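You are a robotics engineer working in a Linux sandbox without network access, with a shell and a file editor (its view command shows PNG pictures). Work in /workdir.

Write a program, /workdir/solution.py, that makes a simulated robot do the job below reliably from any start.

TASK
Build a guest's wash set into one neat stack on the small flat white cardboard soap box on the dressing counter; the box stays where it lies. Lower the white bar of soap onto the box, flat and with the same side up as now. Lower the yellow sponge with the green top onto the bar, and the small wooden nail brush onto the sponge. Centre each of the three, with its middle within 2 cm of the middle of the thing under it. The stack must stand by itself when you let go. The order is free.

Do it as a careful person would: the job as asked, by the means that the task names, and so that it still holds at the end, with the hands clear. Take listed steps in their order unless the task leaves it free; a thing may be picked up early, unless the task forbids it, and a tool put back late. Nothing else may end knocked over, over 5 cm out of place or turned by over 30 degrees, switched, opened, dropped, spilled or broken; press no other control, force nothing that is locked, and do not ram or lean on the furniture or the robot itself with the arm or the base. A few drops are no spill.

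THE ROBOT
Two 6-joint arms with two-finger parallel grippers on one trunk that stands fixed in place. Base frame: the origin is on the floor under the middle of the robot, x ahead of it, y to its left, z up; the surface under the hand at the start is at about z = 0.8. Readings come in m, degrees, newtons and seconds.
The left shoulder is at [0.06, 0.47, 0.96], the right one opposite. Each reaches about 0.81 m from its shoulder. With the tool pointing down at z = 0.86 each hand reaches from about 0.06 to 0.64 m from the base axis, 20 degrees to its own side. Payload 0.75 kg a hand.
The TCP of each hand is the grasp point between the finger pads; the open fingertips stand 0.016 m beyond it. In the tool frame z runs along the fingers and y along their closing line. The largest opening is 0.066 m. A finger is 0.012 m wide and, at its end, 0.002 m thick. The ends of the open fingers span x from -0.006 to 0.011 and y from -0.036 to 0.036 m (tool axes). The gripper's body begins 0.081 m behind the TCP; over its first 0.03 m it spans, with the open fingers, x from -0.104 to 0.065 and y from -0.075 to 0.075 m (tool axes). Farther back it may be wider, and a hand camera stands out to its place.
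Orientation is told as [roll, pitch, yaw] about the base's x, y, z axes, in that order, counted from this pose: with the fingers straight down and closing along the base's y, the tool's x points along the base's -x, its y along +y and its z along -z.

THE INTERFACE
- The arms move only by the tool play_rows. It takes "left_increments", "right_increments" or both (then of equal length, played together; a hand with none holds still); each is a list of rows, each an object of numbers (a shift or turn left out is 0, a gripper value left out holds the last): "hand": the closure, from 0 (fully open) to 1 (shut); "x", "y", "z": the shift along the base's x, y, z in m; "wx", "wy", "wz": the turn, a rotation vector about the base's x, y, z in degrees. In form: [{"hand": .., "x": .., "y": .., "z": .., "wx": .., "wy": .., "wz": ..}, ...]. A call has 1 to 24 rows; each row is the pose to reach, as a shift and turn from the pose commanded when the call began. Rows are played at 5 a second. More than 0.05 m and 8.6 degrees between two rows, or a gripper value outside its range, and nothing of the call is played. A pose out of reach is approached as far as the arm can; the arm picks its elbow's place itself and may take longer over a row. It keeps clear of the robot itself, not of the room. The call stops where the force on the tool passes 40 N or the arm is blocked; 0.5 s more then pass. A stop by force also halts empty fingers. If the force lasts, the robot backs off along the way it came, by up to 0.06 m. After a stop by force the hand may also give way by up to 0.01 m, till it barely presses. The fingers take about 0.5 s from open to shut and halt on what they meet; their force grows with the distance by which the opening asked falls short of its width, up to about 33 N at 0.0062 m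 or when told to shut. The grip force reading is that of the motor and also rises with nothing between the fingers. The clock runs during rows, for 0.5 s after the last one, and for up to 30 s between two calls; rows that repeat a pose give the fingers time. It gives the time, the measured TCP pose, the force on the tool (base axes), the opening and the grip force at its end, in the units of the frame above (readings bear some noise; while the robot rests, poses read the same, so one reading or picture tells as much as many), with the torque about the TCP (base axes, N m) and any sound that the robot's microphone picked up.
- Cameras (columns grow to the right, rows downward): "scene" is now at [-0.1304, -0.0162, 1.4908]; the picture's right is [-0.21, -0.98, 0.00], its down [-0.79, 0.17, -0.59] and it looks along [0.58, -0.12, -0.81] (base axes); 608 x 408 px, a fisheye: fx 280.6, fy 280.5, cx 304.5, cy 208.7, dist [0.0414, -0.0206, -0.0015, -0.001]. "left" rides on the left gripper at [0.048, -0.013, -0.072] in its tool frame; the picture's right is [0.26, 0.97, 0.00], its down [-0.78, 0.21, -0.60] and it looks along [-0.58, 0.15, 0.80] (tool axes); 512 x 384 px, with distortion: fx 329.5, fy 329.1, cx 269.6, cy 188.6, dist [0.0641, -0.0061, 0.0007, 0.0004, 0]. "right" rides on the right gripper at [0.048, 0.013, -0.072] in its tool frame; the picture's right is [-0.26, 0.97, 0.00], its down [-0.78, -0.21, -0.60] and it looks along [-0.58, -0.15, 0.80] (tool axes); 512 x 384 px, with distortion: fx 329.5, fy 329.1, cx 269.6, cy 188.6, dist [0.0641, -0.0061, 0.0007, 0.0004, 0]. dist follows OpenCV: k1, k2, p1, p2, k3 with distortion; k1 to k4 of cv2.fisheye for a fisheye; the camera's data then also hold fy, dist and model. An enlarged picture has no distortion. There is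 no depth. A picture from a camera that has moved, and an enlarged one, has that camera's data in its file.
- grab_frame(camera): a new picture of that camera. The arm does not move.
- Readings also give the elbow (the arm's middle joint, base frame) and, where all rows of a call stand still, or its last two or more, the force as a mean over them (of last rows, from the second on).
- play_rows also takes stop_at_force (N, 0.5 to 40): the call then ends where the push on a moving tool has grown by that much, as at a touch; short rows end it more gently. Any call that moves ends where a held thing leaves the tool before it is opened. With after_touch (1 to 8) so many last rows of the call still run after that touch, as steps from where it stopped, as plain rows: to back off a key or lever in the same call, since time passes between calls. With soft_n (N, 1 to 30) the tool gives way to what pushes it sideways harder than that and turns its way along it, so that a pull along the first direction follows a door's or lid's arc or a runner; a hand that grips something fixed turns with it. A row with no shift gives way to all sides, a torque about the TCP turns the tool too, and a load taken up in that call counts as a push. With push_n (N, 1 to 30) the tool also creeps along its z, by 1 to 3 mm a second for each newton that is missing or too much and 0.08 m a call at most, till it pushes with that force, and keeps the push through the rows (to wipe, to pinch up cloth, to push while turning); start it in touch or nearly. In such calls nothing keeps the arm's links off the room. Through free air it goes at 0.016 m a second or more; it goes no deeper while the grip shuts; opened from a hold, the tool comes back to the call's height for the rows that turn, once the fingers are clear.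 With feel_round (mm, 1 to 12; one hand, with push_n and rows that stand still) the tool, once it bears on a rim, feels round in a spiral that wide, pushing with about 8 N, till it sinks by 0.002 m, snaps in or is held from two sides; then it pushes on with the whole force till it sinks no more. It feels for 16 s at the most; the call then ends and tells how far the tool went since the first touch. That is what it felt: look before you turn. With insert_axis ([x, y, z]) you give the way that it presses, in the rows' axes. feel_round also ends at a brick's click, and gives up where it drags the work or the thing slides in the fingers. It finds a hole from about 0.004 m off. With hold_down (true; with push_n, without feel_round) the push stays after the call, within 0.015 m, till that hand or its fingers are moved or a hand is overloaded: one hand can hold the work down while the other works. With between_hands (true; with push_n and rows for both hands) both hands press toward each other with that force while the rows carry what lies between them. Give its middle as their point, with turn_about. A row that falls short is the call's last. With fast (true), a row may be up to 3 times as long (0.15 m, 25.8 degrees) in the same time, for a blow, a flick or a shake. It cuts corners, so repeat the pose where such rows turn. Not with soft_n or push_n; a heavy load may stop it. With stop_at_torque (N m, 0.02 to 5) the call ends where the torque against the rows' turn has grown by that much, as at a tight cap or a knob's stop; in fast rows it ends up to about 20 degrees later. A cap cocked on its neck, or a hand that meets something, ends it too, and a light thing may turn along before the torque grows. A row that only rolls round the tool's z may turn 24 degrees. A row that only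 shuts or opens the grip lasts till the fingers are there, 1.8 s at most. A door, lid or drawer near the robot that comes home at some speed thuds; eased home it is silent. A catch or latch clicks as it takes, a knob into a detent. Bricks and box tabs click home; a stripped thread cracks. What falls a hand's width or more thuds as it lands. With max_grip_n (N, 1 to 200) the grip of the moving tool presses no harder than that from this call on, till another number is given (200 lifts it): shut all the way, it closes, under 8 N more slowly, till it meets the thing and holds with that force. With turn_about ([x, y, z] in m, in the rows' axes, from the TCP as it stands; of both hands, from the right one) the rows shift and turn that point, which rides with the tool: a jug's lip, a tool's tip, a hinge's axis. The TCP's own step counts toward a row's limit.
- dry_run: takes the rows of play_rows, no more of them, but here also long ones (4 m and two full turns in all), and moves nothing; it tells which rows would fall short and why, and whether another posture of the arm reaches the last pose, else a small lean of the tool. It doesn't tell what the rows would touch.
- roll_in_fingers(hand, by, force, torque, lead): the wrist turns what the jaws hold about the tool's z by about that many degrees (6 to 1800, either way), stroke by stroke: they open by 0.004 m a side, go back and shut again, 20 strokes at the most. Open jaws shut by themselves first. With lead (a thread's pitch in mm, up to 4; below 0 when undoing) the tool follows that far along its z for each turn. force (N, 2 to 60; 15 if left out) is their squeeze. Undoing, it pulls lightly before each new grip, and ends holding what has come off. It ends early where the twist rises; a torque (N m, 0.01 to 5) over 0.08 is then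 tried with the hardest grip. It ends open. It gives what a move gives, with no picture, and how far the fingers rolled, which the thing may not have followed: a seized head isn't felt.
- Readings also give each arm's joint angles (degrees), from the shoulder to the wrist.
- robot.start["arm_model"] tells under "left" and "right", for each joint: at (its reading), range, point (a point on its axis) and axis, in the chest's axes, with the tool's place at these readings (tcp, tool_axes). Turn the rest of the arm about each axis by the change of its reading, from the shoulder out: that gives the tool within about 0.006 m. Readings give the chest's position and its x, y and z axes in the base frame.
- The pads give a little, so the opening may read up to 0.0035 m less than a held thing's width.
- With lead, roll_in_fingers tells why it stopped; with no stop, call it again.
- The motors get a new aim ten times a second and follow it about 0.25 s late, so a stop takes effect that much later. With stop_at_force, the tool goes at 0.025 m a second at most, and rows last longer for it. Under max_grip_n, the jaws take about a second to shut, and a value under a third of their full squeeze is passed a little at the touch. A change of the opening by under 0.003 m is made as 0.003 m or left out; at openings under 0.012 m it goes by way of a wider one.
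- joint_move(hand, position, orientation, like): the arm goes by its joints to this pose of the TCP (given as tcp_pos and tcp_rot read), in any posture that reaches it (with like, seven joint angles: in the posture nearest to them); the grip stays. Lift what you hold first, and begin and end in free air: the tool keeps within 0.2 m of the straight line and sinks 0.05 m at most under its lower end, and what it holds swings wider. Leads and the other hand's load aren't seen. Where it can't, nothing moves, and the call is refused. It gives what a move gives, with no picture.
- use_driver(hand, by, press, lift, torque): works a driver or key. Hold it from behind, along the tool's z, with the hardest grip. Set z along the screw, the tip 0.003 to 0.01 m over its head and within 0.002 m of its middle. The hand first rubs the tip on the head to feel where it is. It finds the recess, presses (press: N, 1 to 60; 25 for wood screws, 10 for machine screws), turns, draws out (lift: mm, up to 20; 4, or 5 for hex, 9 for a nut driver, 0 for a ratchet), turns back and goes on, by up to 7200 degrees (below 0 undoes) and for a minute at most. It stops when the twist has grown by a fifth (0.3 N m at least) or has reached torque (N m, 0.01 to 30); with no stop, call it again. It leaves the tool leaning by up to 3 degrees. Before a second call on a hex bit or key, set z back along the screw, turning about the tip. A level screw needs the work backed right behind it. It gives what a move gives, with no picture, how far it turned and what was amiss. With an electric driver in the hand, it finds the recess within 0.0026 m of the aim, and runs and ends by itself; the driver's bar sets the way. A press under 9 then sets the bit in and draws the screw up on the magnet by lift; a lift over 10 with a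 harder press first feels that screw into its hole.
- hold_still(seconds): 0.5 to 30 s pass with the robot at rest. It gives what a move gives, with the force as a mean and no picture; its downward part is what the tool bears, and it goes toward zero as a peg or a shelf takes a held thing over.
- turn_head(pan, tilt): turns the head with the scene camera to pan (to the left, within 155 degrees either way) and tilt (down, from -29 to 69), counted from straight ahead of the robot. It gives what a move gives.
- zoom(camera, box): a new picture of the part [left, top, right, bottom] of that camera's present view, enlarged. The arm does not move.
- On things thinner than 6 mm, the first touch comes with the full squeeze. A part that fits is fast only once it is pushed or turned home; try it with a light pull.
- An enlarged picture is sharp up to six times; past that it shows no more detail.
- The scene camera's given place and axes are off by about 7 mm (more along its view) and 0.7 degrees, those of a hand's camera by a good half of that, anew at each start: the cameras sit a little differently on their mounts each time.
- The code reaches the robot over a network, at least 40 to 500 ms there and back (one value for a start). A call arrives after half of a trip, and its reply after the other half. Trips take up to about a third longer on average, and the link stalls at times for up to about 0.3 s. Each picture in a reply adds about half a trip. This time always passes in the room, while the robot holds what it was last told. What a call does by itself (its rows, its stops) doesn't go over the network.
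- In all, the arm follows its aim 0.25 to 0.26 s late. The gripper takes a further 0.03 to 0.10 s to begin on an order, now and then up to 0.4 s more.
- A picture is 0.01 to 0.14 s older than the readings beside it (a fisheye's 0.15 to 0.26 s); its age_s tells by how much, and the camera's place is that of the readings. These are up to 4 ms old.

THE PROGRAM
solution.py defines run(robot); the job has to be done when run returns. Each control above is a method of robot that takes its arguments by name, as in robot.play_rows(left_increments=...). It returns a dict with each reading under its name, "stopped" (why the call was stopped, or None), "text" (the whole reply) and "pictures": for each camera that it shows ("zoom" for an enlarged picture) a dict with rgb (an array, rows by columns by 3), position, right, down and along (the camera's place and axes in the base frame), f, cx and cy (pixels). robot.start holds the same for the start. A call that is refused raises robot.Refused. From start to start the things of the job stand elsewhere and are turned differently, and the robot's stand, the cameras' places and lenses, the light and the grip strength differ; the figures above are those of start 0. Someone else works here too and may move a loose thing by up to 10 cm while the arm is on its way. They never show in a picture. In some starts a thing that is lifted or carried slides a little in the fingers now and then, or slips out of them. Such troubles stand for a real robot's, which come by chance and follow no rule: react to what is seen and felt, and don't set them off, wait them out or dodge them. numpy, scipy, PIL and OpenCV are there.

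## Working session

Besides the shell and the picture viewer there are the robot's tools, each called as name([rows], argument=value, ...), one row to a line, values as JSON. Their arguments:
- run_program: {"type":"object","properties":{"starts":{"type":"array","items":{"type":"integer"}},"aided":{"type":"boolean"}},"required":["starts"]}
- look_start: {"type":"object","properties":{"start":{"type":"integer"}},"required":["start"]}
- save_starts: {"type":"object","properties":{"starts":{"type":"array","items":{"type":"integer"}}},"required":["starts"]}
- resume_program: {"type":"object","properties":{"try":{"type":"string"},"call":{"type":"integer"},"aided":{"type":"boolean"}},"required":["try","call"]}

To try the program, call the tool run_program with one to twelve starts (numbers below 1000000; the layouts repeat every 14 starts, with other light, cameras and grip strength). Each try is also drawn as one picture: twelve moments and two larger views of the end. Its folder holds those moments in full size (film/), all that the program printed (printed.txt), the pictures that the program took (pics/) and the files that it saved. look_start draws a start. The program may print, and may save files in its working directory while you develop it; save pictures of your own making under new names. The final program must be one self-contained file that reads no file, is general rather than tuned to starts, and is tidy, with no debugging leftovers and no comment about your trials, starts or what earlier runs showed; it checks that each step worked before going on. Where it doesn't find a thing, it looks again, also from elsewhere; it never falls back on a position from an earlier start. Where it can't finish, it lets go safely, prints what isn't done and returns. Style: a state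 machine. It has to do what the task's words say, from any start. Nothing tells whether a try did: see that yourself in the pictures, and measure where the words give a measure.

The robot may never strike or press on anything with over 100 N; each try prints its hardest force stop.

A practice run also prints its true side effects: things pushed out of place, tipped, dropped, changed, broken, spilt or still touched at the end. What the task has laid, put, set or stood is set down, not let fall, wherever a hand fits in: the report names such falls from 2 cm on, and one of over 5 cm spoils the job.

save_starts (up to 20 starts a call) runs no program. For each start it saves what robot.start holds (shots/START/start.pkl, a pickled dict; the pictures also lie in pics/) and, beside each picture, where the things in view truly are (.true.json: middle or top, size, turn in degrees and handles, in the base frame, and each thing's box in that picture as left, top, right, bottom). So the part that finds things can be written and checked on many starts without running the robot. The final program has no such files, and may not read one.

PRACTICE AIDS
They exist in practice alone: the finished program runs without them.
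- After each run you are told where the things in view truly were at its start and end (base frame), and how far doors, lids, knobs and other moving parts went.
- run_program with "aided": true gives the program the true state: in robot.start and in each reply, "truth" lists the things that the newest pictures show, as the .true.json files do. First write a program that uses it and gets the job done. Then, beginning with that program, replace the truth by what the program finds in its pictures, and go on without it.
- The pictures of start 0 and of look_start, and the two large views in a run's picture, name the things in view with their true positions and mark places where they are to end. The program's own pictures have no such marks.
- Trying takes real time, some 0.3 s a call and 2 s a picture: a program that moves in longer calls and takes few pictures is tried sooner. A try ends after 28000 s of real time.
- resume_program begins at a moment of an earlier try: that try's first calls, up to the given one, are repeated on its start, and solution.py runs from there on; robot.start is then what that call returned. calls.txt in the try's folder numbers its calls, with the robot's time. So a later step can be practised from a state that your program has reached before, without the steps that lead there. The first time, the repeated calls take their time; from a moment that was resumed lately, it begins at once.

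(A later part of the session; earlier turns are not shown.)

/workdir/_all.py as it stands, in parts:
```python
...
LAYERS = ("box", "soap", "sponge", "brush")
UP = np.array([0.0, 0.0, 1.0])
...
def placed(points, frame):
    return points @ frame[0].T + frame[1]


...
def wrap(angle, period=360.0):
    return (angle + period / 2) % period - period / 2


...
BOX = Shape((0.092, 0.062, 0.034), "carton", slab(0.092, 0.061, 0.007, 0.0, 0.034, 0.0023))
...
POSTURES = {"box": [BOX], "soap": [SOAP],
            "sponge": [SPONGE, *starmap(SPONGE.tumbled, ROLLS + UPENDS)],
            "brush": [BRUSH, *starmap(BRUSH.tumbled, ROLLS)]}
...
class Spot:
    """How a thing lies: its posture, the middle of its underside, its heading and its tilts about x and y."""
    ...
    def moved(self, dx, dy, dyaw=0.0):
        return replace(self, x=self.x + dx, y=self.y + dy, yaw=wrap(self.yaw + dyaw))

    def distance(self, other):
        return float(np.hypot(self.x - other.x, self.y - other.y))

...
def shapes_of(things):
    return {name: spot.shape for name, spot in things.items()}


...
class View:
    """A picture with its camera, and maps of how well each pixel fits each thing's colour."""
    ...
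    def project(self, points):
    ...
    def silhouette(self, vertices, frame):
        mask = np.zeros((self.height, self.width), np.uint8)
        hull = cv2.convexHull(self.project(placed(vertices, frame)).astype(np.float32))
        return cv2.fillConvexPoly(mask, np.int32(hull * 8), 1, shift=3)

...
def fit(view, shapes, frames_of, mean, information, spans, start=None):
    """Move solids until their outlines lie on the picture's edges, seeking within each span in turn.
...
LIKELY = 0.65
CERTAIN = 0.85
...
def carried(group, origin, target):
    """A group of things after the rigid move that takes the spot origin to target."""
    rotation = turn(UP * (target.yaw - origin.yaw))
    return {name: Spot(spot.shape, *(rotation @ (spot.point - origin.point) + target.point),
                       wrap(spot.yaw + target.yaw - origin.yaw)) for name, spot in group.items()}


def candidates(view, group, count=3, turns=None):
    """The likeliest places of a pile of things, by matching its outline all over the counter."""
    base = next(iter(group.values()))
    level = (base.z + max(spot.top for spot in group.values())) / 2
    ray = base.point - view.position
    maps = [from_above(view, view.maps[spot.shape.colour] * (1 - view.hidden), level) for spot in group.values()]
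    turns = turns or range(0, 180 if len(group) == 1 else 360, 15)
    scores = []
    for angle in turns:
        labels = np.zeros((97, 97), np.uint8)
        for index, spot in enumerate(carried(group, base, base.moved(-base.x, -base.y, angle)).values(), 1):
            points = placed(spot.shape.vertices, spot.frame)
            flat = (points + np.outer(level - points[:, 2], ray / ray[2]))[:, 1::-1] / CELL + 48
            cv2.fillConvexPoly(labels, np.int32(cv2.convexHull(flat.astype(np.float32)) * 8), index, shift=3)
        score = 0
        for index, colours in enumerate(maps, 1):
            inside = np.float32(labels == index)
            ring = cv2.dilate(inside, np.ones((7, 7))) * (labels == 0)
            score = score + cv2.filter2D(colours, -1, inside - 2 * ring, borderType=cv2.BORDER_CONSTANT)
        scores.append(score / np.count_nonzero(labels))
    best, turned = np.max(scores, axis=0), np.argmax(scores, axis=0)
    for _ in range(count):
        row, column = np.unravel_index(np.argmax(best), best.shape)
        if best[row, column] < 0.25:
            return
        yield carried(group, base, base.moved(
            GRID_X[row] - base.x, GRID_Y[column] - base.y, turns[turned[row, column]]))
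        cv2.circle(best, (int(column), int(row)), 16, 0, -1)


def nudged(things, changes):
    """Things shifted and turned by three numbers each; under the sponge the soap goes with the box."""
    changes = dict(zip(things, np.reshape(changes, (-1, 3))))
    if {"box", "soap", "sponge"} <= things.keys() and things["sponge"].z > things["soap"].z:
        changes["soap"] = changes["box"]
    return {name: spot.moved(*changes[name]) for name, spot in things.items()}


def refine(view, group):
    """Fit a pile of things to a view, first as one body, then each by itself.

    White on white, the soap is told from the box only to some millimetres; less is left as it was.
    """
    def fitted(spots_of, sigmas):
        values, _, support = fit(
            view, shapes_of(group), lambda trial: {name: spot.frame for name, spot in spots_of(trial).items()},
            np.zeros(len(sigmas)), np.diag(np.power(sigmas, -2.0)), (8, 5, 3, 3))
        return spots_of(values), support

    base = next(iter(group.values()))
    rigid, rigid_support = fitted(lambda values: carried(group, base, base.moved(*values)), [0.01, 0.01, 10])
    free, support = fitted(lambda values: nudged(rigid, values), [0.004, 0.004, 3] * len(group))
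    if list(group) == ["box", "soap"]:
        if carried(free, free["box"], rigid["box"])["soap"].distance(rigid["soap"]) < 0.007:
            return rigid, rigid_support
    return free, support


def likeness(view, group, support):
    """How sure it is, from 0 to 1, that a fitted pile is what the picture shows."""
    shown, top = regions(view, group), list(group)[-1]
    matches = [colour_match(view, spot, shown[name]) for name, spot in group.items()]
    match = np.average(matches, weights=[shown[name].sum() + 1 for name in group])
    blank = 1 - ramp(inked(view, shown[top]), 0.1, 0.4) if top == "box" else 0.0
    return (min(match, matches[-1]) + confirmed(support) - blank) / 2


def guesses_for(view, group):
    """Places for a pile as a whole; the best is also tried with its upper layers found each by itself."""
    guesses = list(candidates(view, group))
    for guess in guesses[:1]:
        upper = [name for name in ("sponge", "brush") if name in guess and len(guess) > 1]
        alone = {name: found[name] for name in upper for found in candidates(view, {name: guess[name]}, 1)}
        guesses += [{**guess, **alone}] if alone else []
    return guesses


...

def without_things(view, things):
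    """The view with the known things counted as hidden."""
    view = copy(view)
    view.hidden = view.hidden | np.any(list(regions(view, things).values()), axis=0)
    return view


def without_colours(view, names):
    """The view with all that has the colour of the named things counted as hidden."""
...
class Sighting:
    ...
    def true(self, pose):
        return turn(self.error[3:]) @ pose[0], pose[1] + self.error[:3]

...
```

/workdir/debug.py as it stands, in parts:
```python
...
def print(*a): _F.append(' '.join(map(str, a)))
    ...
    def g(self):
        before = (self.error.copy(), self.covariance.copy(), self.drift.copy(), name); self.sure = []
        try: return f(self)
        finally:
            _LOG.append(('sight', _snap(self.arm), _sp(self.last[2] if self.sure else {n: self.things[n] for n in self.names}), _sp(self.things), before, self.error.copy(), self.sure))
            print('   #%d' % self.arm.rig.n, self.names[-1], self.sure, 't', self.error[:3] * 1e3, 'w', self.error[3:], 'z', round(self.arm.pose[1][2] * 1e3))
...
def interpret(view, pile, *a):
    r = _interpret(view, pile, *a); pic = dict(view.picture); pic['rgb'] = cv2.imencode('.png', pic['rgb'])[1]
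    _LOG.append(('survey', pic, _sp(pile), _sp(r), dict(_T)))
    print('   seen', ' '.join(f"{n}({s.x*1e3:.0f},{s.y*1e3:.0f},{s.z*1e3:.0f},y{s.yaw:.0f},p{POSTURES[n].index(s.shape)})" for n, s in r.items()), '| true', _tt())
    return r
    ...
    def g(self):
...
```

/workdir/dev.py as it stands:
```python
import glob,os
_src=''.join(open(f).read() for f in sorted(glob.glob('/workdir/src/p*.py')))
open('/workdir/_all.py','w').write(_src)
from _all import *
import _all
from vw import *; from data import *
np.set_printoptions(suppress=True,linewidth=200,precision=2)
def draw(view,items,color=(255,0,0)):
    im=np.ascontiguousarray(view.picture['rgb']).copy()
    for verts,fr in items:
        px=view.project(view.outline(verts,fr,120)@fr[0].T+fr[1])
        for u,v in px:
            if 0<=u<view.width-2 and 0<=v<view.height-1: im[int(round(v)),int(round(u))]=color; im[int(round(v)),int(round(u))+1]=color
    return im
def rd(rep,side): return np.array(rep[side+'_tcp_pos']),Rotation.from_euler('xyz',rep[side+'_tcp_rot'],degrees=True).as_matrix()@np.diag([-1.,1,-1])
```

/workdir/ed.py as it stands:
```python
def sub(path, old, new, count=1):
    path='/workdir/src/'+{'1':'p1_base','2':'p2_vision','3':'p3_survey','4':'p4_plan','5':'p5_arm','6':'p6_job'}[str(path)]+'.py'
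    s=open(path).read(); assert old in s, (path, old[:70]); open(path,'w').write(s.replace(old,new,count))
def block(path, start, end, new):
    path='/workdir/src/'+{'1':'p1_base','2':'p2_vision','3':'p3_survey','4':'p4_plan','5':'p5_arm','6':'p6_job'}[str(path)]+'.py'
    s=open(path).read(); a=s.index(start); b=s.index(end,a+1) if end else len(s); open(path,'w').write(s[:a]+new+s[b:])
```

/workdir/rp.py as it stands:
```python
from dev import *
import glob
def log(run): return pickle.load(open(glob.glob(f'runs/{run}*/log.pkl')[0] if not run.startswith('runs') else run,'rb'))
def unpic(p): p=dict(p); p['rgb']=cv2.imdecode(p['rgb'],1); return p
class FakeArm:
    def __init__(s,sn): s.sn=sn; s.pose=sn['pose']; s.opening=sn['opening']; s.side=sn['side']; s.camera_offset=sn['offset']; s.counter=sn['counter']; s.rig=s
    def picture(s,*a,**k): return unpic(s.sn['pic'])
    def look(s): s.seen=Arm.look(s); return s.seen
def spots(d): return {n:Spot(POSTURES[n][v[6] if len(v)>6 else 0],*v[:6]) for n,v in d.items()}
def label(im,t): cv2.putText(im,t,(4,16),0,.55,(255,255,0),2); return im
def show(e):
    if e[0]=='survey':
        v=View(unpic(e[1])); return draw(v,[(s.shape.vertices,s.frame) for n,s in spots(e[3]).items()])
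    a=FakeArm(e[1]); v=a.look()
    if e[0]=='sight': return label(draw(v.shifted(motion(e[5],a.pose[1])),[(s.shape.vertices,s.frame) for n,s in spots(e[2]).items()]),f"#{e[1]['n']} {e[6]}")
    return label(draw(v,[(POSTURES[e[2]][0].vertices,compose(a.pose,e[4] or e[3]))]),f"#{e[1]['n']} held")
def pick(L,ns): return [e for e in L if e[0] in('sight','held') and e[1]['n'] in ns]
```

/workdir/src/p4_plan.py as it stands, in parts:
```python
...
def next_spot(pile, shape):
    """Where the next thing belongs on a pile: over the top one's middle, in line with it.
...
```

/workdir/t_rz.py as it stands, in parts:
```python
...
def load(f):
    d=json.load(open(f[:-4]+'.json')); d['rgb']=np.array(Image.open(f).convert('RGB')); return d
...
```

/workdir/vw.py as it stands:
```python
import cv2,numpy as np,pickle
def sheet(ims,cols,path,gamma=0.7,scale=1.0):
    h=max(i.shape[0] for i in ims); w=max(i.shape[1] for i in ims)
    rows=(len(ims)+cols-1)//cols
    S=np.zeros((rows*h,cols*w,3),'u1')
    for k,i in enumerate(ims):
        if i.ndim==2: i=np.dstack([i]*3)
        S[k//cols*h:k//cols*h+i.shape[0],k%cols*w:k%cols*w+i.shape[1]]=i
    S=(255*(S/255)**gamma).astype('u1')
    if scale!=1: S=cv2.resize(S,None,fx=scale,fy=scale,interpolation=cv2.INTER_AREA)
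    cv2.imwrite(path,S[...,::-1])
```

```bash
cd /workdir && cat > cu.py <<'E'
from rp import *
def samples(prefix='030'):
    out=[]
    for f in sorted(glob.glob(f'runs/{prefix}*/log.pkl')):
        E=[e for e in log(f) if e[0]=='closeup']; box=None; last=None
        for k,e in enumerate(E):
            T=e[3]
            if k==0: box=interpret(View(unpic(e[1])),{'box':Spot(BOX)})['box']
            h=1
            while h<4 and T[LAYERS[h]][0][2]>T[LAYERS[h-1]][0][2]+0.025 and np.linalg.norm((T[LAYERS[h]][0]-T[LAYERS[h-1]][0])[:2])<0.045: h+=1
            key=np.concatenate([T[n][0] for n in LAYERS])
            if h<2 or (last is not None and np.abs(key-last).max()<0.002): continue
            last=key
            out.append(dict(run=f[5:16],k=k,h=h,over=e[1],close=e[2],T=T,box=(box.x,box.y,box.z,box.yaw)))
    return out
if __name__=='__main__':
    S=samples(); pickle.dump(S,open('cu.pkl','wb')); print(len(S),Counter(s['h'] for s in S))
    ims=[label(unpic(s['close'])['rgb'][130:480,130:480].copy(),f"{s['run'][-2:]} {s['k']}") for s in S[1::4][:20]]
    sheet(ims,5,'v/a.png',gamma=0.8,scale=0.8)
E
python cu.py
```

```text
82 Counter({2: 56, 3: 22, 4: 4})
```

View /workdir/v/a.png

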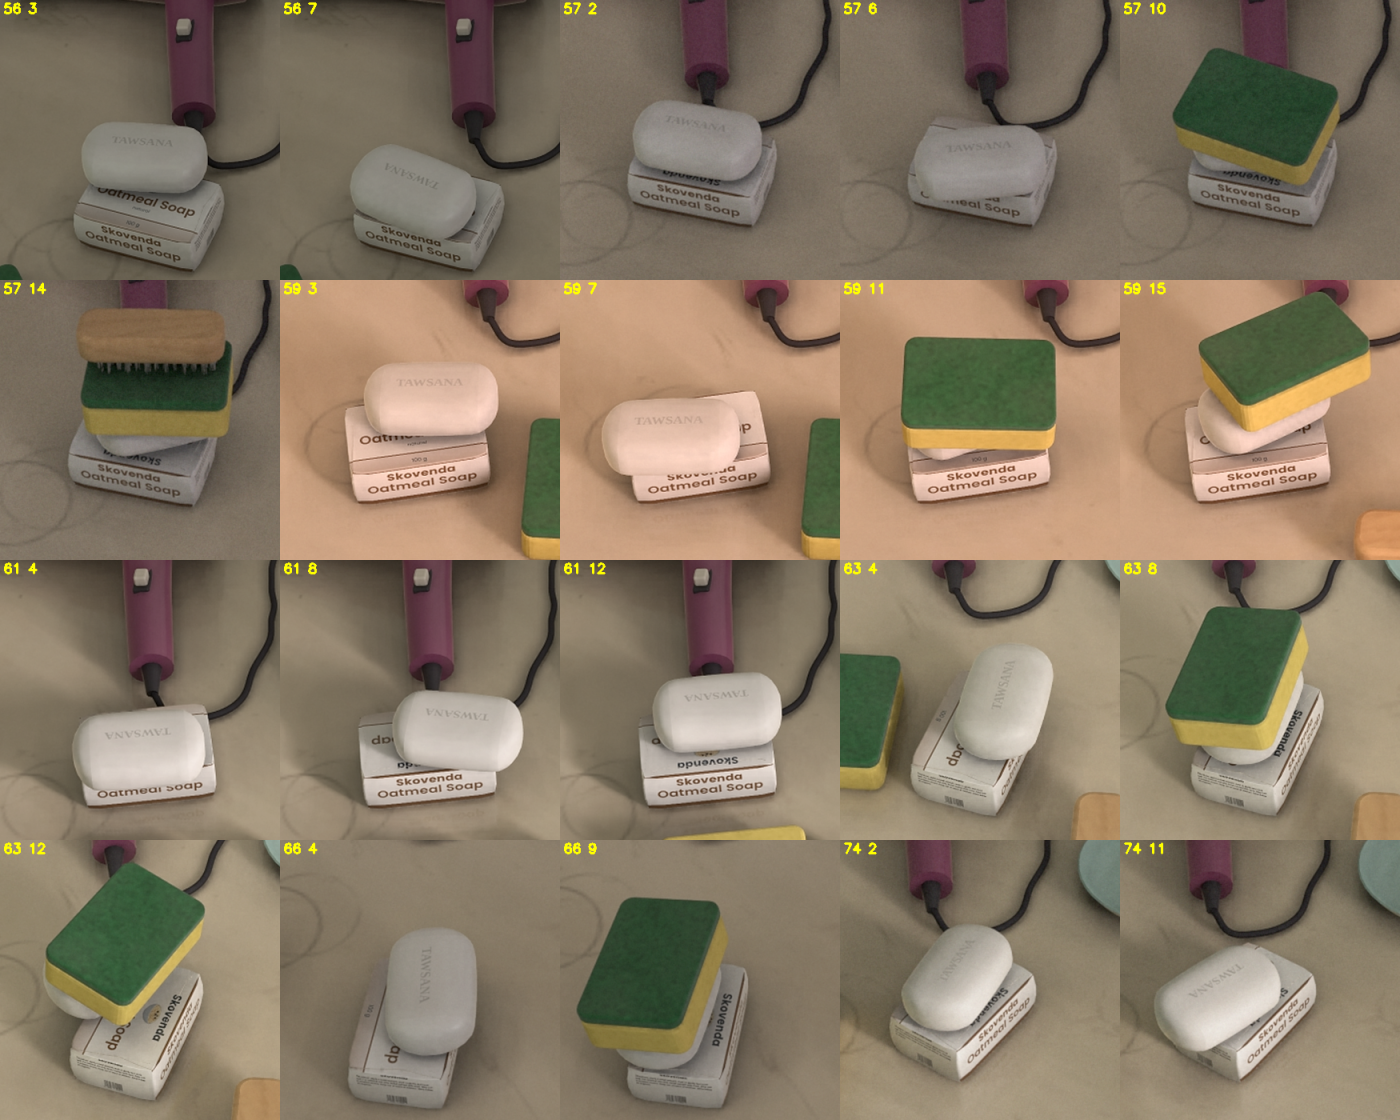

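```bash
cd /workdir && cat > t_cu.py <<'E'
from rp import *
import sys,time
S=pickle.load(open('cu.pkl','rb'))
def expected(s):
    T=s['T']; box=Spot(BOX,*s['box']); pile={'box':box}
    for i,n in enumerate(LAYERS[1:s['h']],1):
        lo=LAYERS[i-1]
        if i==s['h']-1: sp=replace(next_spot(pile,POSTURES[n][0]),yaw=T[n][1]+(8 if s['k']%2 else -8))
        else: sp=Spot(POSTURES[n][0],*(box.point+T[n][0]-T['box'][0])[:2],pile[lo].top,T[n][1])
        pile[n]=sp
    return pile
def report(s,R):
    T=s['T']; out=[]; worst=0
    for lo,up in zip(LAYERS[:s['h']],LAYERS[1:s['h']]):
        t=(T[up][0]-T[lo][0])[:2]*1e3
        if up in R and lo in R and R[up].is_stacked:
            e=(R[up].point-R[lo].point)[:2]*1e3; err=np.linalg.norm(e-t); dy=wrap(R[up].yaw-R[lo].yaw-T[up][1]+T[lo][1],180)
            out.append(f"true({t[0]:.0f},{t[1]:.0f}) est({e[0]:.0f},{e[1]:.0f}) dy{dy:.0f}")
        else: err=99; out.append(f"true({t[0]:.0f},{t[1]:.0f}) MISSED")
        worst=max(worst,err)
    return worst,' | '.join(out)
if __name__=='__main__':
    W=[]
    for s in S:
        R=interpret(View(unpic(s['over'])),expected(s)); w,t=report(s,R); W.append(w)
        if w>6: print(s['run'][-2:],s['k'],len(R),t)
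    W=np.array(W); print(np.percentile(W,[50,80,90,100]),(W>6).sum(),len(W))
E
time python t_cu.py
```

```text
56 3 4 true(25,4) est(14,2) dy11
56 4 4 true(16,4) est(8,2) dy-3
56 5 0 true(-18,-4) MISSED
56 6 0 true(-23,-11) MISSED
56 8 4 true(4,-6) est(0,0) dy-5
56 10 4 true(4,-6) est(0,0) dy-5
57 4 4 true(-3,27) est(-8,1) dy-7
57 6 0 true(-22,-4) MISSED
57 7 4 true(21,10) est(14,8) dy8
57 10 4 true(5,4) est(-5,-4) dy-0 | true(-12,-6) est(-6,2) dy-4
57 12 4 true(8,-4) est(9,-3) dy-0 | true(6,19) est(-2,16) dy-4
57 16 4 true(7,-12) est(0,0) dy-8
59 4 4 true(23,7) MISSED
59 6 3 true(-6,-25) MISSED
59 7 0 true(-19,11) MISSED
59 8 4 true(5,-5) est(0,0) dy-9
59 9 4 true(5,-5) est(0,0) dy7
59 11 4 true(6,2) est(-6,-1) dy-1 | true(-13,-9) est(-4,-6) dy5
59 13 4 true(11,-6) est(-11,7) dy-1 | true(-24,16) est(-4,3) dy4
61 4 0 true(-23,-1) MISSED
61 7 0 true(-20,-4) MISSED
61 8 4 true(-4,-24) est(0,0) dy-8
63 2 3 true(0,25) est(0,0) dy-7
63 3 0 true(12,-23) MISSED
63 4 4 true(10,-18) est(0,0) dy-7
63 5 0 true(-10,-16) MISSED
63 6 4 true(-12,-3) est(0,0) dy-7
63 9 4 true(5,4) est(5,3) dy1 | true(20,-7) est(-1,-2) dy4
63 11 4 true(5,5) est(6,4) dy1 | true(16,13) est(7,8) dy9
63 12 4 true(26,22) est(29,18) dy-0 | true(-6,-16) est(-12,-12) dy3
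66 3 4 true(-26,8) est(-1,7) dy6
66 4 4 true(10,-14) est(7,-8) dy-9
66 7 4 true(28,-3) est(0,0) dy9
66 10 4 true(-1,12) est(-3,12) dy1 | true(-7,21) est(-7,15) dy-8
66 11 4 true(-5,12) est(-7,4) dy10
74 9 4 true(1,13) est(0,0) dy7
74 11 4 true(-18,13) est(0,0) dy7
[ 5.1  22.09 99.   99.  ] 37 82
real	3m21.544s
user	3m20.227s
sys	0m1.263s
```

```bash
cd /workdir && cat > t_cu2.py <<'E'
from t_cu import *
import _all
P=dict(w=0.5,ink=1.0,tilt=1,free=1)
for a in sys.argv[2:]:
    if '=' in a: k,v=a.split('='); P[k]=float(v)
def alone(view,group):
    group=dict(group)
    for name in list(group)[:0:-1]:
        v=view
        if name=='soap':
            if len(group)>2: break
            v=copy(view); on=view.silhouette(BOX.vertices,group['box'].frame)
            v.maps={'white':view.maps['white']*(1-P['w']*on)-P['ink']*view.maps['print']*on}
        for f in candidates(v,{name:group[name]}):
            if f[name].distance(group['box'])<0.06: group[name]=f[name]; break
    return group
def rested(pile,tilt):
    if 'sponge' not in pile: return pile
    pile=dict(pile); slope=np.radians([-tilt[1],tilt[0]])
    for n in list(pile)[2:]:
        s=pile[n]; pile[n]=replace(s,z=s.z+(s.point-pile['soap'].point)[:2]@slope,tilt_x=tilt[0],tilt_y=tilt[1])
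    return pile
def refine2(view,group):
    k=view.pixels_per_m/700; spans=(8,5,3,3) if k<1.5 else (14,8,5,3,3)
    sig=[0.004,0.004,3]*len(group)+[6*P['tilt']+1e-3]*2
    sig[:3]=[0.003,0.003,2]; sig[-5:-2]=[0.006,0.006,8]
    def spots_of(v):
        if P['free']: g={n:s.moved(*c) for (n,s),c in zip(group.items(),np.reshape(v[:-2],(-1,3)))}
        else: g=nudged(group,v[:-2])
        return rested(g,v[-2:])
    values,_,support=fit(view,shapes_of(group),lambda t:{n:s.frame for n,s in spots_of(t).items()},np.zeros(len(sig)),np.diag(np.power(sig,-2.0)),spans)
    return spots_of(values),support
def flat(g): return {n:Spot(s.shape,*placed(UP*s.shape.size[2]/2,s.frame)[:2],s.z,s.yaw) for n,s in g.items()}
if __name__=='__main__':
    W=[];ims=[];LK=[]
    for s in S:
        if 'h' in P and (s['h']>2)!=(P['h']>2): continue
        o=View(unpic(s['over'])); v=o if sys.argv[1]=='over' else View(unpic(s['close']),counter=o.counter)
        v=without_colours(v,{'sponge','brush'}-set(LAYERS[:s['h']]))
        g0=alone(v,expected(s)); g,sup=refine2(v,g0); w,t=report(s,flat(g)); W.append(w); lk=likeness(v,g,sup); LK.append(lk)
        if w>4 or lk<0.75:
            print(s['run'][-2:],s['k'],'%.2f'%lk,t,'| guess err %.0f'%report(s,g0)[0])
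            c=v.project(g['box'].point+UP*.05).astype(int); r=int(0.085*v.pixels_per_m)
            ims.append(label(cv2.resize(draw(v,[(x.shape.vertices,x.frame) for x in g.values()])[c[1]-r:c[1]+r,c[0]-r:c[0]+r],(280,280)),f"{s['run'][-2:]} {s['k']}"))
    W=np.array(W); print(np.percentile(W,[50,80,90,100]),(W>6).sum(),len(W),'likeness',np.percentile(LK,[0,10,50]))
    sheet(ims[:15],5,f'v/{sys.argv[1]}.png',gamma=0.8,scale=1)
E
(python t_cu2.py over > /tmp/o.txt &  python t_cu2.py close > /tmp/c.txt; wait); cat /tmp/o.txt; echo; cat /tmp/c.txt
```

```text
56 2 0.95 true(0,-1) est(-6,-2) dy1 | guess err 3
56 3 0.96 true(25,4) est(18,3) dy1 | guess err 3
56 4 0.96 true(16,4) est(9,2) dy-0 | guess err 5
56 7 0.96 true(-8,7) est(-12,5) dy0 | guess err 4
56 8 0.96 true(4,-6) est(-2,-6) dy2 | guess err 4
56 10 0.94 true(4,-6) est(-4,-5) dy0 | guess err 4
57 16 0.99 true(7,-12) est(3,-15) dy3 | guess err 5
74 11 0.97 true(-18,13) est(-22,16) dy2 | guess err 1
[1.88 2.99 3.66 7.86] 5 82 likeness [0.86 0.92 0.96]

56 2 0.83 true(0,-1) est(-5,-2) dy-4 | guess err 3
56 3 0.84 true(25,4) est(18,3) dy1 | guess err 3
56 4 0.86 true(16,4) est(10,3) dy-0 | guess err 2
56 6 0.78 true(-23,-11) est(-23,-7) dy-2 | guess err 5
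56 8 0.90 true(4,-6) est(-3,-6) dy0 | guess err 8
56 10 0.89 true(4,-6) est(-1,-7) dy-7 | guess err 8
[1.89 2.87 3.29 7.14] 3 82 likeness [0.77 0.82 0.91]
```

View /workdir/v/close.png

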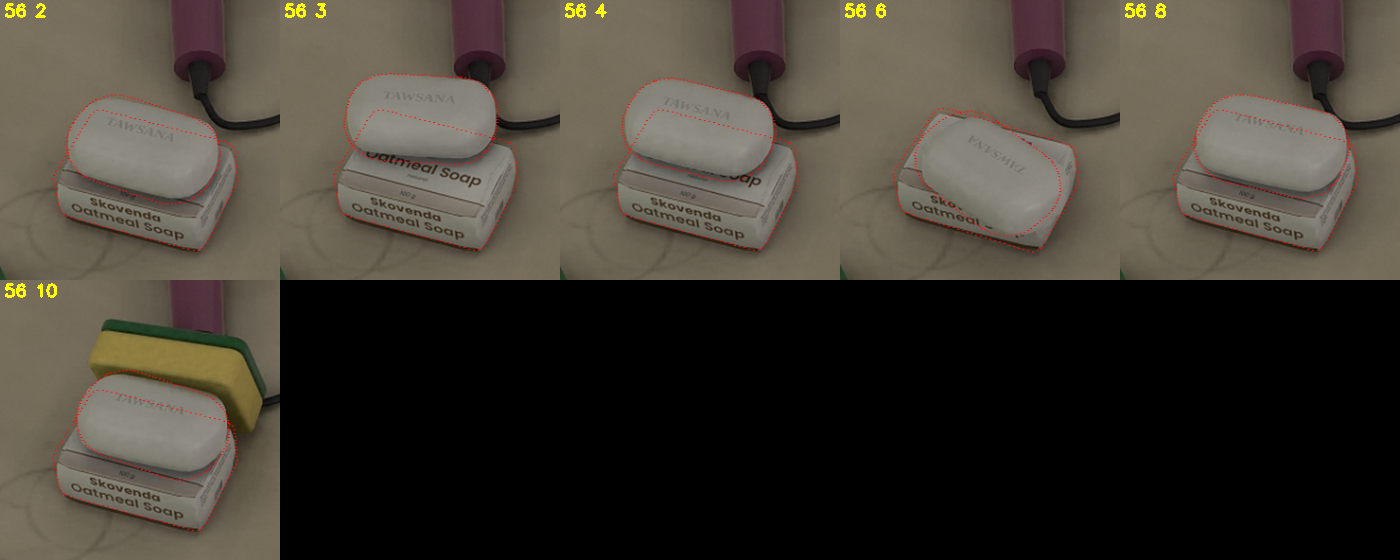

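```bash
cd /workdir && sed -i "s/sig\[:3\]=\[0.003,0.003,2\]/sig[:3]=[P['b'],P['b'],P['b']*700]/; s/P=dict(w=0.5,/P=dict(b=0.003,w=0.5,/" t_cu2.py && sed -i "s/^        if w>4 or lk<0.75:/        if w>P.get('show',4) or lk<0.75:/" t_cu2.py
for a in "b=0.001 h=2" "b=0.0005 h=2" "b=0.001 h=3" "b=0.001 h=3 tilt=0" "b=0.001 h=3 free=0" "b=0.003 h=3"; do echo "== $a"; python t_cu2.py over $a; done
```

```text
== b=0.001 h=2
56 2 0.95 true(0,-1) est(-5,-2) dy2 | guess err 3
56 3 0.96 true(25,4) est(19,3) dy2 | guess err 3
56 4 0.95 true(16,4) est(11,3) dy1 | guess err 5
56 5 0.90 true(-18,-4) est(-16,-8) dy10 | guess err 4
56 8 0.95 true(4,-6) est(-1,-6) dy3 | guess err 4
56 10 0.94 true(4,-6) est(-3,-6) dy2 | guess err 4
57 16 0.99 true(7,-12) est(3,-15) dy4 | guess err 5
74 11 0.97 true(-18,13) est(-22,15) dy2 | guess err 1
[1.86 3.3  4.67 6.81] 1 56 likeness [0.86 0.94 0.97]
== b=0.0005 h=2
56 2 0.95 true(0,-1) est(-5,-2) dy2 | guess err 3
56 3 0.95 true(25,4) est(20,3) dy2 | guess err 3
56 4 0.94 true(16,4) est(11,2) dy0 | guess err 5
56 5 0.90 true(-18,-4) est(-16,-8) dy11 | guess err 4
56 8 0.94 true(4,-6) est(-0,-6) dy3 | guess err 4
56 10 0.92 true(4,-6) est(-2,-6) dy2 | guess err 4
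57 16 0.98 true(7,-12) est(3,-15) dy3 | guess err 5
74 11 0.97 true(-18,13) est(-22,15) dy2 | guess err 1
[1.85 3.31 4.58 6.27] 1 56 likeness [0.85 0.94 0.97]
== b=0.001 h=3
[1.54 2.25 2.92 3.42] 0 26 likeness [0.89 0.91 0.92]
== b=0.001 h=3 tilt=0
57 14 0.87 true(6,-12) est(6,-12) dy-0 | true(-5,-3) est(-10,-2) dy13 | true(6,3) est(9,0) dy-12 | guess err 9
57 15 0.91 true(6,-12) est(6,-12) dy-0 | true(-3,-2) est(-1,-2) dy1 | true(14,27) est(8,26) dy4 | guess err 4
[2.14 3.28 3.76 6.46] 1 26 likeness [0.77 0.83 0.9 ]
== b=0.001 h=3 free=0
[1.78 2.25 3.02 3.66] 0 26 likeness [0.89 0.91 0.92]
== b=0.003 h=3
[1.75 2.73 3.09 3.42] 0 26 likeness [0.89 0.91 0.92]Traceback (most recent call last):
  File "/workdir/t_cu2.py", line 46, in <module>
    sheet(ims[:15],5,f'v/{sys.argv[1]}.png',gamma=0.8,scale=1)
    ~~~~~^^^^^^^^^^^^^^^^^^^^^^^^^^^^^^^^^^^^^^^^^^^^^^^^^^^^^
  File "/workdir/vw.py", line 3, in sheet
    h=max(i.shape[0] for i in ims); w=max(i.shape[1] for i in ims)
ValueError: max() iterable argument is empty
Traceback (most recent call last):
  File "/workdir/t_cu2.py", line 46, in <module>
    sheet(ims[:15],5,f'v/{sys.argv[1]}.png',gamma=0.8,scale=1)
    ~~~~~^^^^^^^^^^^^^^^^^^^^^^^^^^^^^^^^^^^^^^^^^^^^^^^^^^^^^
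  File "/workdir/vw.py", line 3, in sheet
    h=max(i.shape[0] for i in ims); w=max(i.shape[1] for i in ims)
ValueError: max() iterable argument is empty
Traceback (most recent call last):
  File "/workdir/t_cu2.py", line 46, in <module>
    sheet(ims[:15],5,f'v/{sys.argv[1]}.png',gamma=0.8,scale=1)
    ~~~~~^^^^^^^^^^^^^^^^^^^^^^^^^^^^^^^^^^^^^^^^^^^^^^^^^^^^^
  File "/workdir/vw.py", line 3, in sheet
    h=max(i.shape[0] for i in ims); w=max(i.shape[1] for i in ims)
ValueError: max() iterable argument is empty
```

```bash
cd /workdir && python - <<'E'
from ed import *
sub(3,'def candidates(view, group, count=3, turns=None):','def candidates(view, group, count=3, turns=range(-90, 90, 15)):')
sub(3,'''    turns = turns or range(0, 180 if len(group) == 1 else 360, 15)
''','')
block(3,'def refine(view, group):','def likeness(','''def swayed(pile, tilt):
    """A pile with all that rests on the soap's domed top tilted about x and y."""
    pile, slope = dict(pile), np.radians([-tilt[1], tilt[0]])
    for name in list(pile)[2:]:
        rise = (pile[name].point - pile["soap"].point)[:2] @ slope
        pile[name] = replace(pile[name], z=pile[name].z + rise, tilt_x=tilt[0], tilt_y=tilt[1])
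    return pile


def refine(view, group):
    """Fit a pile of things to a view. Gives them level, each with its middle where it shows, and the likeness."""
    def spots_of(values):
        return swayed(nudged(group, values[2:]), values[:2])

    sigmas = np.array([6, 6, *[0.006, 0.006, 7] * len(group)])
    values, _, support = fit(
        view, shapes_of(group), lambda trial: {name: spot.frame for name, spot in spots_of(trial).items()},
        np.zeros(len(sigmas)), np.diag(sigmas ** -2.0), (8, 8, 5, 3, 3))
    spots = spots_of(values)
    level = {name: Spot(spot.shape, *placed(UP * spot.shape.size[2] / 2, spot.frame)[:2], group[name].z, spot.yaw)
             for name, spot in spots.items()}
    return level, likeness(view, spots, support)


''')
block(3,'def guesses_for(view, group):','def without_things(','''def layered(view, pile):
    """A pile with its upper layers found each by itself; under the sponge too little of the soap shows for that.

    The soap is where it accounts for the white beside the box, and covers none of the print.
    """
    pile, view = dict(pile), copy(view)
    on_box = view.silhouette(BOX.vertices, pile["box"].frame)
    view.maps = {**view.maps, "white": view.maps["white"] * (1 - on_box / 2) - view.maps["print"] * on_box}
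    for name in list(pile)[1 if len(pile) == 2 else 2:]:
        places = (found[name] for found in candidates(view, {name: pile[name]}))
        pile[name] = next((place for place in places if place.distance(pile["box"]) < 0.06), pile[name])
    return pile


def guesses_for(view, group):
    """Places for a thing, or for a pile: on the box where it was, then wherever it shows as a whole."""
    if len(group) > 1:
        yield layered(view, group)
    for guess in candidates(view, next(candidates(view, group, 1), group)):
        yield layered(view, guess) if len(group) > 1 else guess


def locate(view, group):
    """Find a pile of things (bottom first), the top one in any posture; None where nothing fits."""
    top, expected = list(group.items())[-1]
    best, best_likeness = None, LIKELY
    for shape in sorted(POSTURES[top], key=lambda shape: shape is not expected.shape):
        for guess in guesses_for(view, {**group, top: replace(expected, shape=shape)}):
            found, sureness = refine(view, guess)
            sureness -= 0.0 if shape is expected.shape else 0.05
            if sureness > best_likeness:
                best, best_likeness = found, sureness
        if best_likeness > CERTAIN:
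            break
    return best


''')
E
cat > t_cu3.py <<'E'
from t_cu import *
shift=float(sys.argv[1]); part=int(sys.argv[2]) if len(sys.argv)>2 else None
rng=np.random.default_rng(1); W=[]; t0=time.time()
for i,s in enumerate(S):
    a=rng.uniform(0,6.28); dy=rng.uniform(-1,1)*min(shift,20)*0.7
    if part is not None and i%2!=part: continue
    p=expected(s); p=carried(p,p['box'],p['box'].moved(shift*np.cos(a)/1e3,shift*np.sin(a)/1e3,dy))
    R=interpret(View(unpic(s['over'])),p); w,t=report(s,R); W.append(w)
    if w>6 or len(R)<4: print(s['run'][-2:],s['k'],len(R),t)
W=np.array(W); print('shift',shift,np.percentile(W,[50,80,90,100]),(W>6).sum(),len(W),'s each %.1f'%((time.time()-t0)/len(W)))
E
python -c "import dev"; (python t_cu3.py 0 > /tmp/o.txt &  python t_cu3.py 15 > /tmp/c.txt; wait); cat /tmp/o.txt; echo; cat /tmp/c.txt
```

```text
56 2 4 true(0,-1) est(-7,-2) dy-1
56 3 4 true(25,4) est(17,2) dy-1
56 4 4 true(16,4) est(8,2) dy-5
56 8 4 true(4,-6) est(-3,-7) dy-1
56 10 4 true(4,-6) est(-4,-6) dy-2
74 2 4 true(2,2) est(-4,6) dy-7
shift 0.0 [2.2  3.23 4.67 8.37] 6 82 s each 2.3

56 2 4 true(0,-1) est(-7,-2) dy-4
56 3 4 true(25,4) est(17,2) dy-4
56 4 4 true(16,4) est(9,2) dy-5
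56 8 4 true(4,-6) est(-3,-6) dy0
56 10 4 true(4,-6) est(-4,-5) dy-6
74 2 4 true(2,2) est(-4,6) dy-6
shift 15.0 [2.36 3.53 4.71 8.03] 6 82 s each 2.2
```

```bash
cd /workdir && cat > t_cu4.py <<'E'
from t_cu import *
import collections
D=collections.defaultdict(list)
for s in S:
    if s['h']!=2 or s['k']>4: continue
    v=View(unpic(s['over'])); R=interpret(v,expected(s)); T=s['T']
    off=np.mean([R[n].point-T[n][0] for n in('sponge','brush')],axis=0)
    D[s['run']].append([*(np.array(s['box'][:2])-T['box'][0][:2]-off[:2]),*(R['box'].point-T['box'][0]-off)[:2],*(R['soap'].point-T['soap'][0]-off)[:2]])
for r,a in D.items(): print(r,'bare box, box, soap',(np.mean(a,axis=0)*1e3).round(1))
ims=[]
for s in S:
    if (s['run'][-2:],s['k']) in (('56',2),('56',3),('74',2),('57',2)):
        v=View(unpic(s['over'])); R=interpret(v,expected(s)); c=v.project(R['box'].point+UP*.03).astype(int); r=55
        cut=lambda im: cv2.resize(im[c[1]-r:c[1]+r,c[0]-r:c[0]+r],(330,330),interpolation=cv2.INTER_NEAREST)
        ims+=[cut(draw(v,[(R[n].shape.vertices,R[n].frame) for n in('box','soap')])),cut(np.uint8(np.dstack([v.maps['white'],v.maps['carton'],v.maps['carton']])*255))]
sheet(ims,4,'v/a.png',gamma=0.8,scale=1)
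E
python t_cu4.py
```

```text
030_start56 bare box, box, soap [-3.4 -0.7 -0.8 -0.6 -8.1 -2.1]
030_start57 bare box, box, soap [ 3.4 -0.5  3.4 -0.8  1.2 -0.2]
030_start59 bare box, box, soap [ 0.5  3.   0.2  3.  -1.6  1.8]
030_start61 bare box, box, soap [ 2.1 -0.   2.6  0.   2.1  0.3]
030_start63 bare box, box, soap [-0.5  0.6  0.6  0.2 -2.   0.4]
030_start66 bare box, box, soap [ 0.8 -0.4  1.2 -0.2  0.7 -0.8]
030_start74 bare box, box, soap [ 3.6  1.4  9.2 -2.8  2.9  1.1]
```

View /workdir/v/a.png

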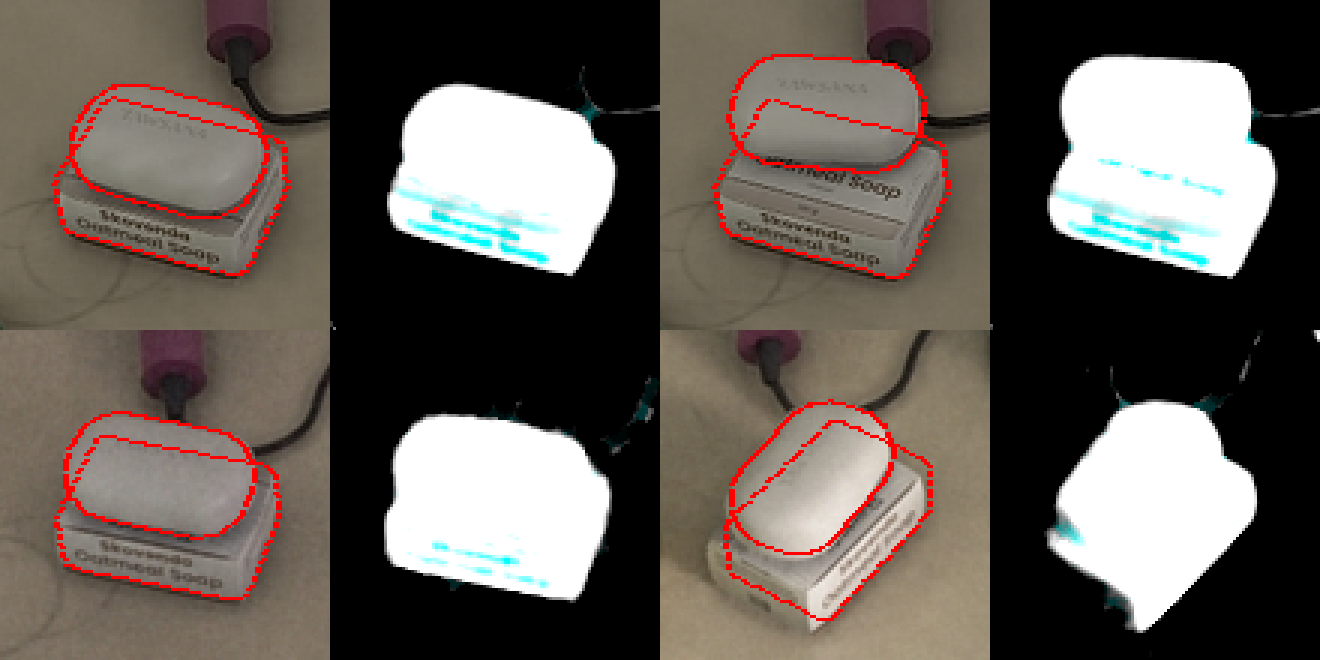

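```bash
cd /workdir && python - <<'E'
from ed import *
sub(3,'''def refine(view, group):
    """Fit a pile of things to a view. Gives them level, each with its middle where it shows, and the likeness."""
''','''def refine(view, group, keep_box):
    """Fit a pile of things to a view. Gives them level, each with its middle where it shows, and the likeness."""
''')
sub(3,'''    sigmas = np.array([6, 6, *[0.006, 0.006, 7] * len(group)])
''','''    sigmas = np.array([6, 6, *[0.006, 0.006, 7] * len(group)])
    sigmas[2:5] *= 0.02 if keep_box else 1.0
''')
sub(3,'''            found, sureness = refine(view, guess)
            sureness -= 0.0 if shape is expected.shape else 0.05
''','''            box_stays = "box" in guess and guess["box"] is group["box"]
            found, sureness = refine(view, guess, box_stays)
            sureness += 0.05 * box_stays - 0.05 * (shape is not expected.shape)
''')
E
python -c "import dev"; (python t_cu3.py 0 > /tmp/o.txt &  python t_cu3.py 6 > /tmp/c.txt; wait); cat /tmp/o.txt; echo; cat /tmp/c.txt
```

```text
56 10 4 true(4,-6) est(-4,-6) dy-2
shift 0.0 [1.71 2.79 3.46 8.37] 1 82 s each 2.1

56 2 4 true(0,-1) est(-7,-2) dy-0
56 3 4 true(25,4) est(17,2) dy-0
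56 4 4 true(16,4) est(8,2) dy-5
56 8 4 true(4,-6) est(-3,-7) dy-0
56 10 4 true(4,-6) est(-5,-5) dy-4
59 13 3 true(11,-6) est(11,-7) dy-1 | true(-24,16) MISSED
63 2 4 true(0,25) est(-19,12) dy-86
66 10 4 true(-1,12) est(-1,12) dy1 | true(-7,21) est(-14,17) dy2
74 2 4 true(2,2) est(-4,6) dy-6
74 9 4 true(1,13) est(-12,8) dy22
shift 6.0 [ 2.43  4.79  6.89 99.  ] 10 82 s each 2.4
```

```bash
cd /workdir && cat > t_cu5.py <<'E'
from t_cu import *
import _all
r0=_all.refine
rows=[]
for shift in (0,4,7,11):
    rng=np.random.default_rng(1)
    for i,s in enumerate(S):
        a=rng.uniform(0,6.28); dy=rng.uniform(-1,1)*min(shift,20)*0.7
        if i%2!=int(sys.argv[1]): continue
        p=expected(s); p=carried(p,p['box'],p['box'].moved(shift*np.cos(a)/1e3,shift*np.sin(a)/1e3,dy))
        v=without_colours(View(unpic(s['over'])),{'sponge','brush'}-set(p)); out=[]
        for g in guesses_for(v,p):
            f,lk=refine(v,g,g['box'] is p['box']); out.append((lk,report(s,f)[0]))
        rows.append((shift,s['run'][-2:],s['k'],out))
pickle.dump(rows,open(f'/tmp/r{sys.argv[1]}.pkl','wb'))
E
(python t_cu5.py 0 & python t_cu5.py 1; wait); cat > t_cu6.py <<'E'
import pickle,numpy as np
R=sum([pickle.load(open(f'/tmp/r{i}.pkl','rb')) for i in (0,1)],[])
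for b in (0,0.01,0.02,0.03,0.05):
    o=[]
    for sh in (0,4,7,11):
        e=np.array([r[3][int(np.argmax([l+b*(i==0) for i,(l,_) in enumerate(r[3])]))][1] for r in R if r[0]==sh])
        o.append(f"{np.percentile(e,[50,90,100]).round(1)} {(e>6).sum()}")
    print(b,' | '.join(o))
for r in R:
    if r[3][0][1]>9 and r[3][0][0]>max([l for l,_ in r[3][1:]],default=0)-0.05: print(r[:3],[(round(float(a),2),round(b)) for a,b in r[3]])
E
python t_cu6.py
```

```text
Traceback (most recent call last):
  File "/workdir/t_cu5.py", line 3, in <module>
    r0=_all.refine
       ^^^^^^^^^^^
AttributeError: module '_all' has no attribute 'refine'
Traceback (most recent call last):
  File "/workdir/t_cu6.py", line 2, in <module>
    R=sum([pickle.load(open(f'/tmp/r{i}.pkl','rb')) for i in (0,1)],[])
                       ~~~~^^^^^^^^^^^^^^^^^^^^^^^
FileNotFoundError: [Errno 2] No such file or directory: '/tmp/r1.pkl'
```

```bash
cd /workdir && sed -i "s#^open('/workdir/_all.py','w').write(_src)#if open('/workdir/_all.py').read()!=_src: open('/workdir/_all.py','w').write(_src)#" dev.py && python -c "import dev" && python t_cu5.py 1 && python t_cu6.py
```

```text
0 [2.  4.8 8.4] 6 | [ 2.3  5.8 23.3] 8 | [ 2.4  7.3 22.9] 11 | [ 2.6  8.4 33.1] 14
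0.01 [1.8 3.6 8.4] 5 | [ 2.5  5.6 23.3] 7 | [ 2.4  7.3 22.9] 11 | [ 2.6  8.4 33.1] 14
0.02 [1.7 3.5 8.4] 4 | [ 2.6  5.6 23.3] 7 | [ 2.4  7.3 22.9] 11 | [ 2.6  8.4 33.1] 14
0.03 [1.7 3.5 8.4] 2 | [2.6 5.4 8.4] 6 | [ 2.4  7.3 22.9] 11 | [ 2.6  8.4 33.1] 14
0.05 [1.7 3.5 8.4] 1 | [2.8 5.8 8.4] 8 | [ 2.4  6.9 22.9] 12 | [ 2.6  8.4 33.1] 14
(7, '66', 10) [(0.86, 9), (0.76, 19), (0.83, 33), (0.58, 31)]
(11, '61', 8) [(0.75, 9), (0.75, 21), (0.75, 24), (0.66, 27)]
```

```bash
cd /workdir && python - <<'E'
from ed import *
block(3,'def guesses_for(view, group):','def without_things(','''def readings_of(view, group):
    """Fits of a thing or a pile wherever it shows as a whole; a pile is most likely on the box where it was."""
    guesses = candidates(view, next(candidates(view, group, 1), group))
    if len(group) == 1:
        return [refine(view, guess) for guess in guesses]
    guesses = [layered(view, guess) for guess in (group, *guesses)]
    unmoved, sureness = refine(view, guesses[0], keep_box=True)
    return [(unmoved, sureness + 0.04), *(refine(view, guess) for guess in guesses)]


def locate(view, group):
    """Find a pile of things (bottom first), the top one in any posture; None where nothing fits."""
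    top, expected = list(group.items())[-1]
    best, best_likeness = None, LIKELY
    for shape in sorted(POSTURES[top], key=lambda shape: shape is not expected.shape):
        for found, sureness in readings_of(view, {**group, top: replace(expected, shape=shape)}):
            sureness -= 0.0 if shape is expected.shape else 0.05
            if sureness > best_likeness:
                best, best_likeness = found, sureness
        if best_likeness > CERTAIN:
            break
    return best


''')
sub(3,'def refine(view, group, keep_box):','def refine(view, group, keep_box=False):')
E
sed -i 's/readings_of/fits_of/' src/p3_survey.py
python -c "import dev"; (python t_cu3.py 0 > /tmp/o.txt &  python t_cu3.py 6 > /tmp/c.txt; wait); cat /tmp/o.txt; echo; cat /tmp/c.txt
```

```text
56 8 4 true(4,-6) est(-3,-7) dy-1
56 10 4 true(4,-6) est(-4,-6) dy-2
shift 0.0 [1.71 2.79 3.46 8.37] 2 82 s each 1.9

56 2 4 true(0,-1) est(-7,-2) dy-0
56 3 4 true(25,4) est(17,2) dy-0
56 4 4 true(16,4) est(8,2) dy-5
56 8 4 true(4,-6) est(-3,-7) dy-0
56 10 4 true(4,-6) est(-5,-5) dy-4
shift 6.0 [2.06 3.29 4.81 8.6 ] 5 82 s each 2.0
```

```bash
cd /workdir && (python t_cu3.py 25 > /tmp/o.txt &  python t_cu3.py 80 > /tmp/c.txt; wait); cat /tmp/o.txt; echo; cat /tmp/c.txt
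```

```text
56 2 4 true(0,-1) est(-7,-2) dy-4
56 3 4 true(25,4) est(17,3) dy3
56 4 4 true(16,4) est(8,2) dy-5
56 8 4 true(4,-6) est(-3,-6) dy1
56 10 4 true(4,-6) est(-4,-5) dy-6
59 3 4 true(15,-10) est(1,-10) dy21
61 8 4 true(-4,-24) est(-13,-3) dy-15
63 2 4 true(0,25) est(-18,9) dy-82
63 9 4 true(5,4) est(5,4) dy1 | true(20,-7) est(1,-4) dy1
63 13 4 true(26,23) est(27,21) dy-0 | true(-7,-18) est(-13,-20) dy-6 | true(2,3) est(-1,4) dy7
66 10 3 true(-1,12) est(-2,10) dy1 | true(-7,21) MISSED
74 2 4 true(2,2) est(-4,5) dy-6
74 9 4 true(1,13) est(-11,7) dy22
shift 25.0 [ 2.47  4.9   7.67 99.  ] 13 82 s each 2.2

56 2 4 true(0,-1) est(-7,-2) dy-4
56 3 4 true(25,4) est(17,3) dy3
56 4 4 true(16,4) est(8,2) dy-5
56 8 4 true(4,-6) est(-3,-6) dy1
56 10 4 true(4,-6) est(-4,-5) dy-6
57 12 4 true(8,-4) est(4,8) dy-0 | true(6,19) est(-6,22) dy87
59 3 4 true(15,-10) est(1,-10) dy21
59 13 3 true(11,-6) est(11,-7) dy-2 | true(-24,16) MISSED
63 2 4 true(0,25) est(-18,9) dy-82
63 9 4 true(5,4) est(5,4) dy1 | true(20,-7) est(1,-4) dy1
63 13 4 true(26,23) est(27,21) dy-0 | true(-7,-18) est(-13,-20) dy-6 | true(2,3) est(-1,4) dy7
66 10 3 true(-1,12) MISSED | true(-7,21) MISSED
74 2 4 true(2,2) est(-4,5) dy-6
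74 9 4 true(1,13) est(-11,7) dy22
shift 80.0 [ 2.58  4.9   7.81 99.  ] 14 82 s each 2.3
```

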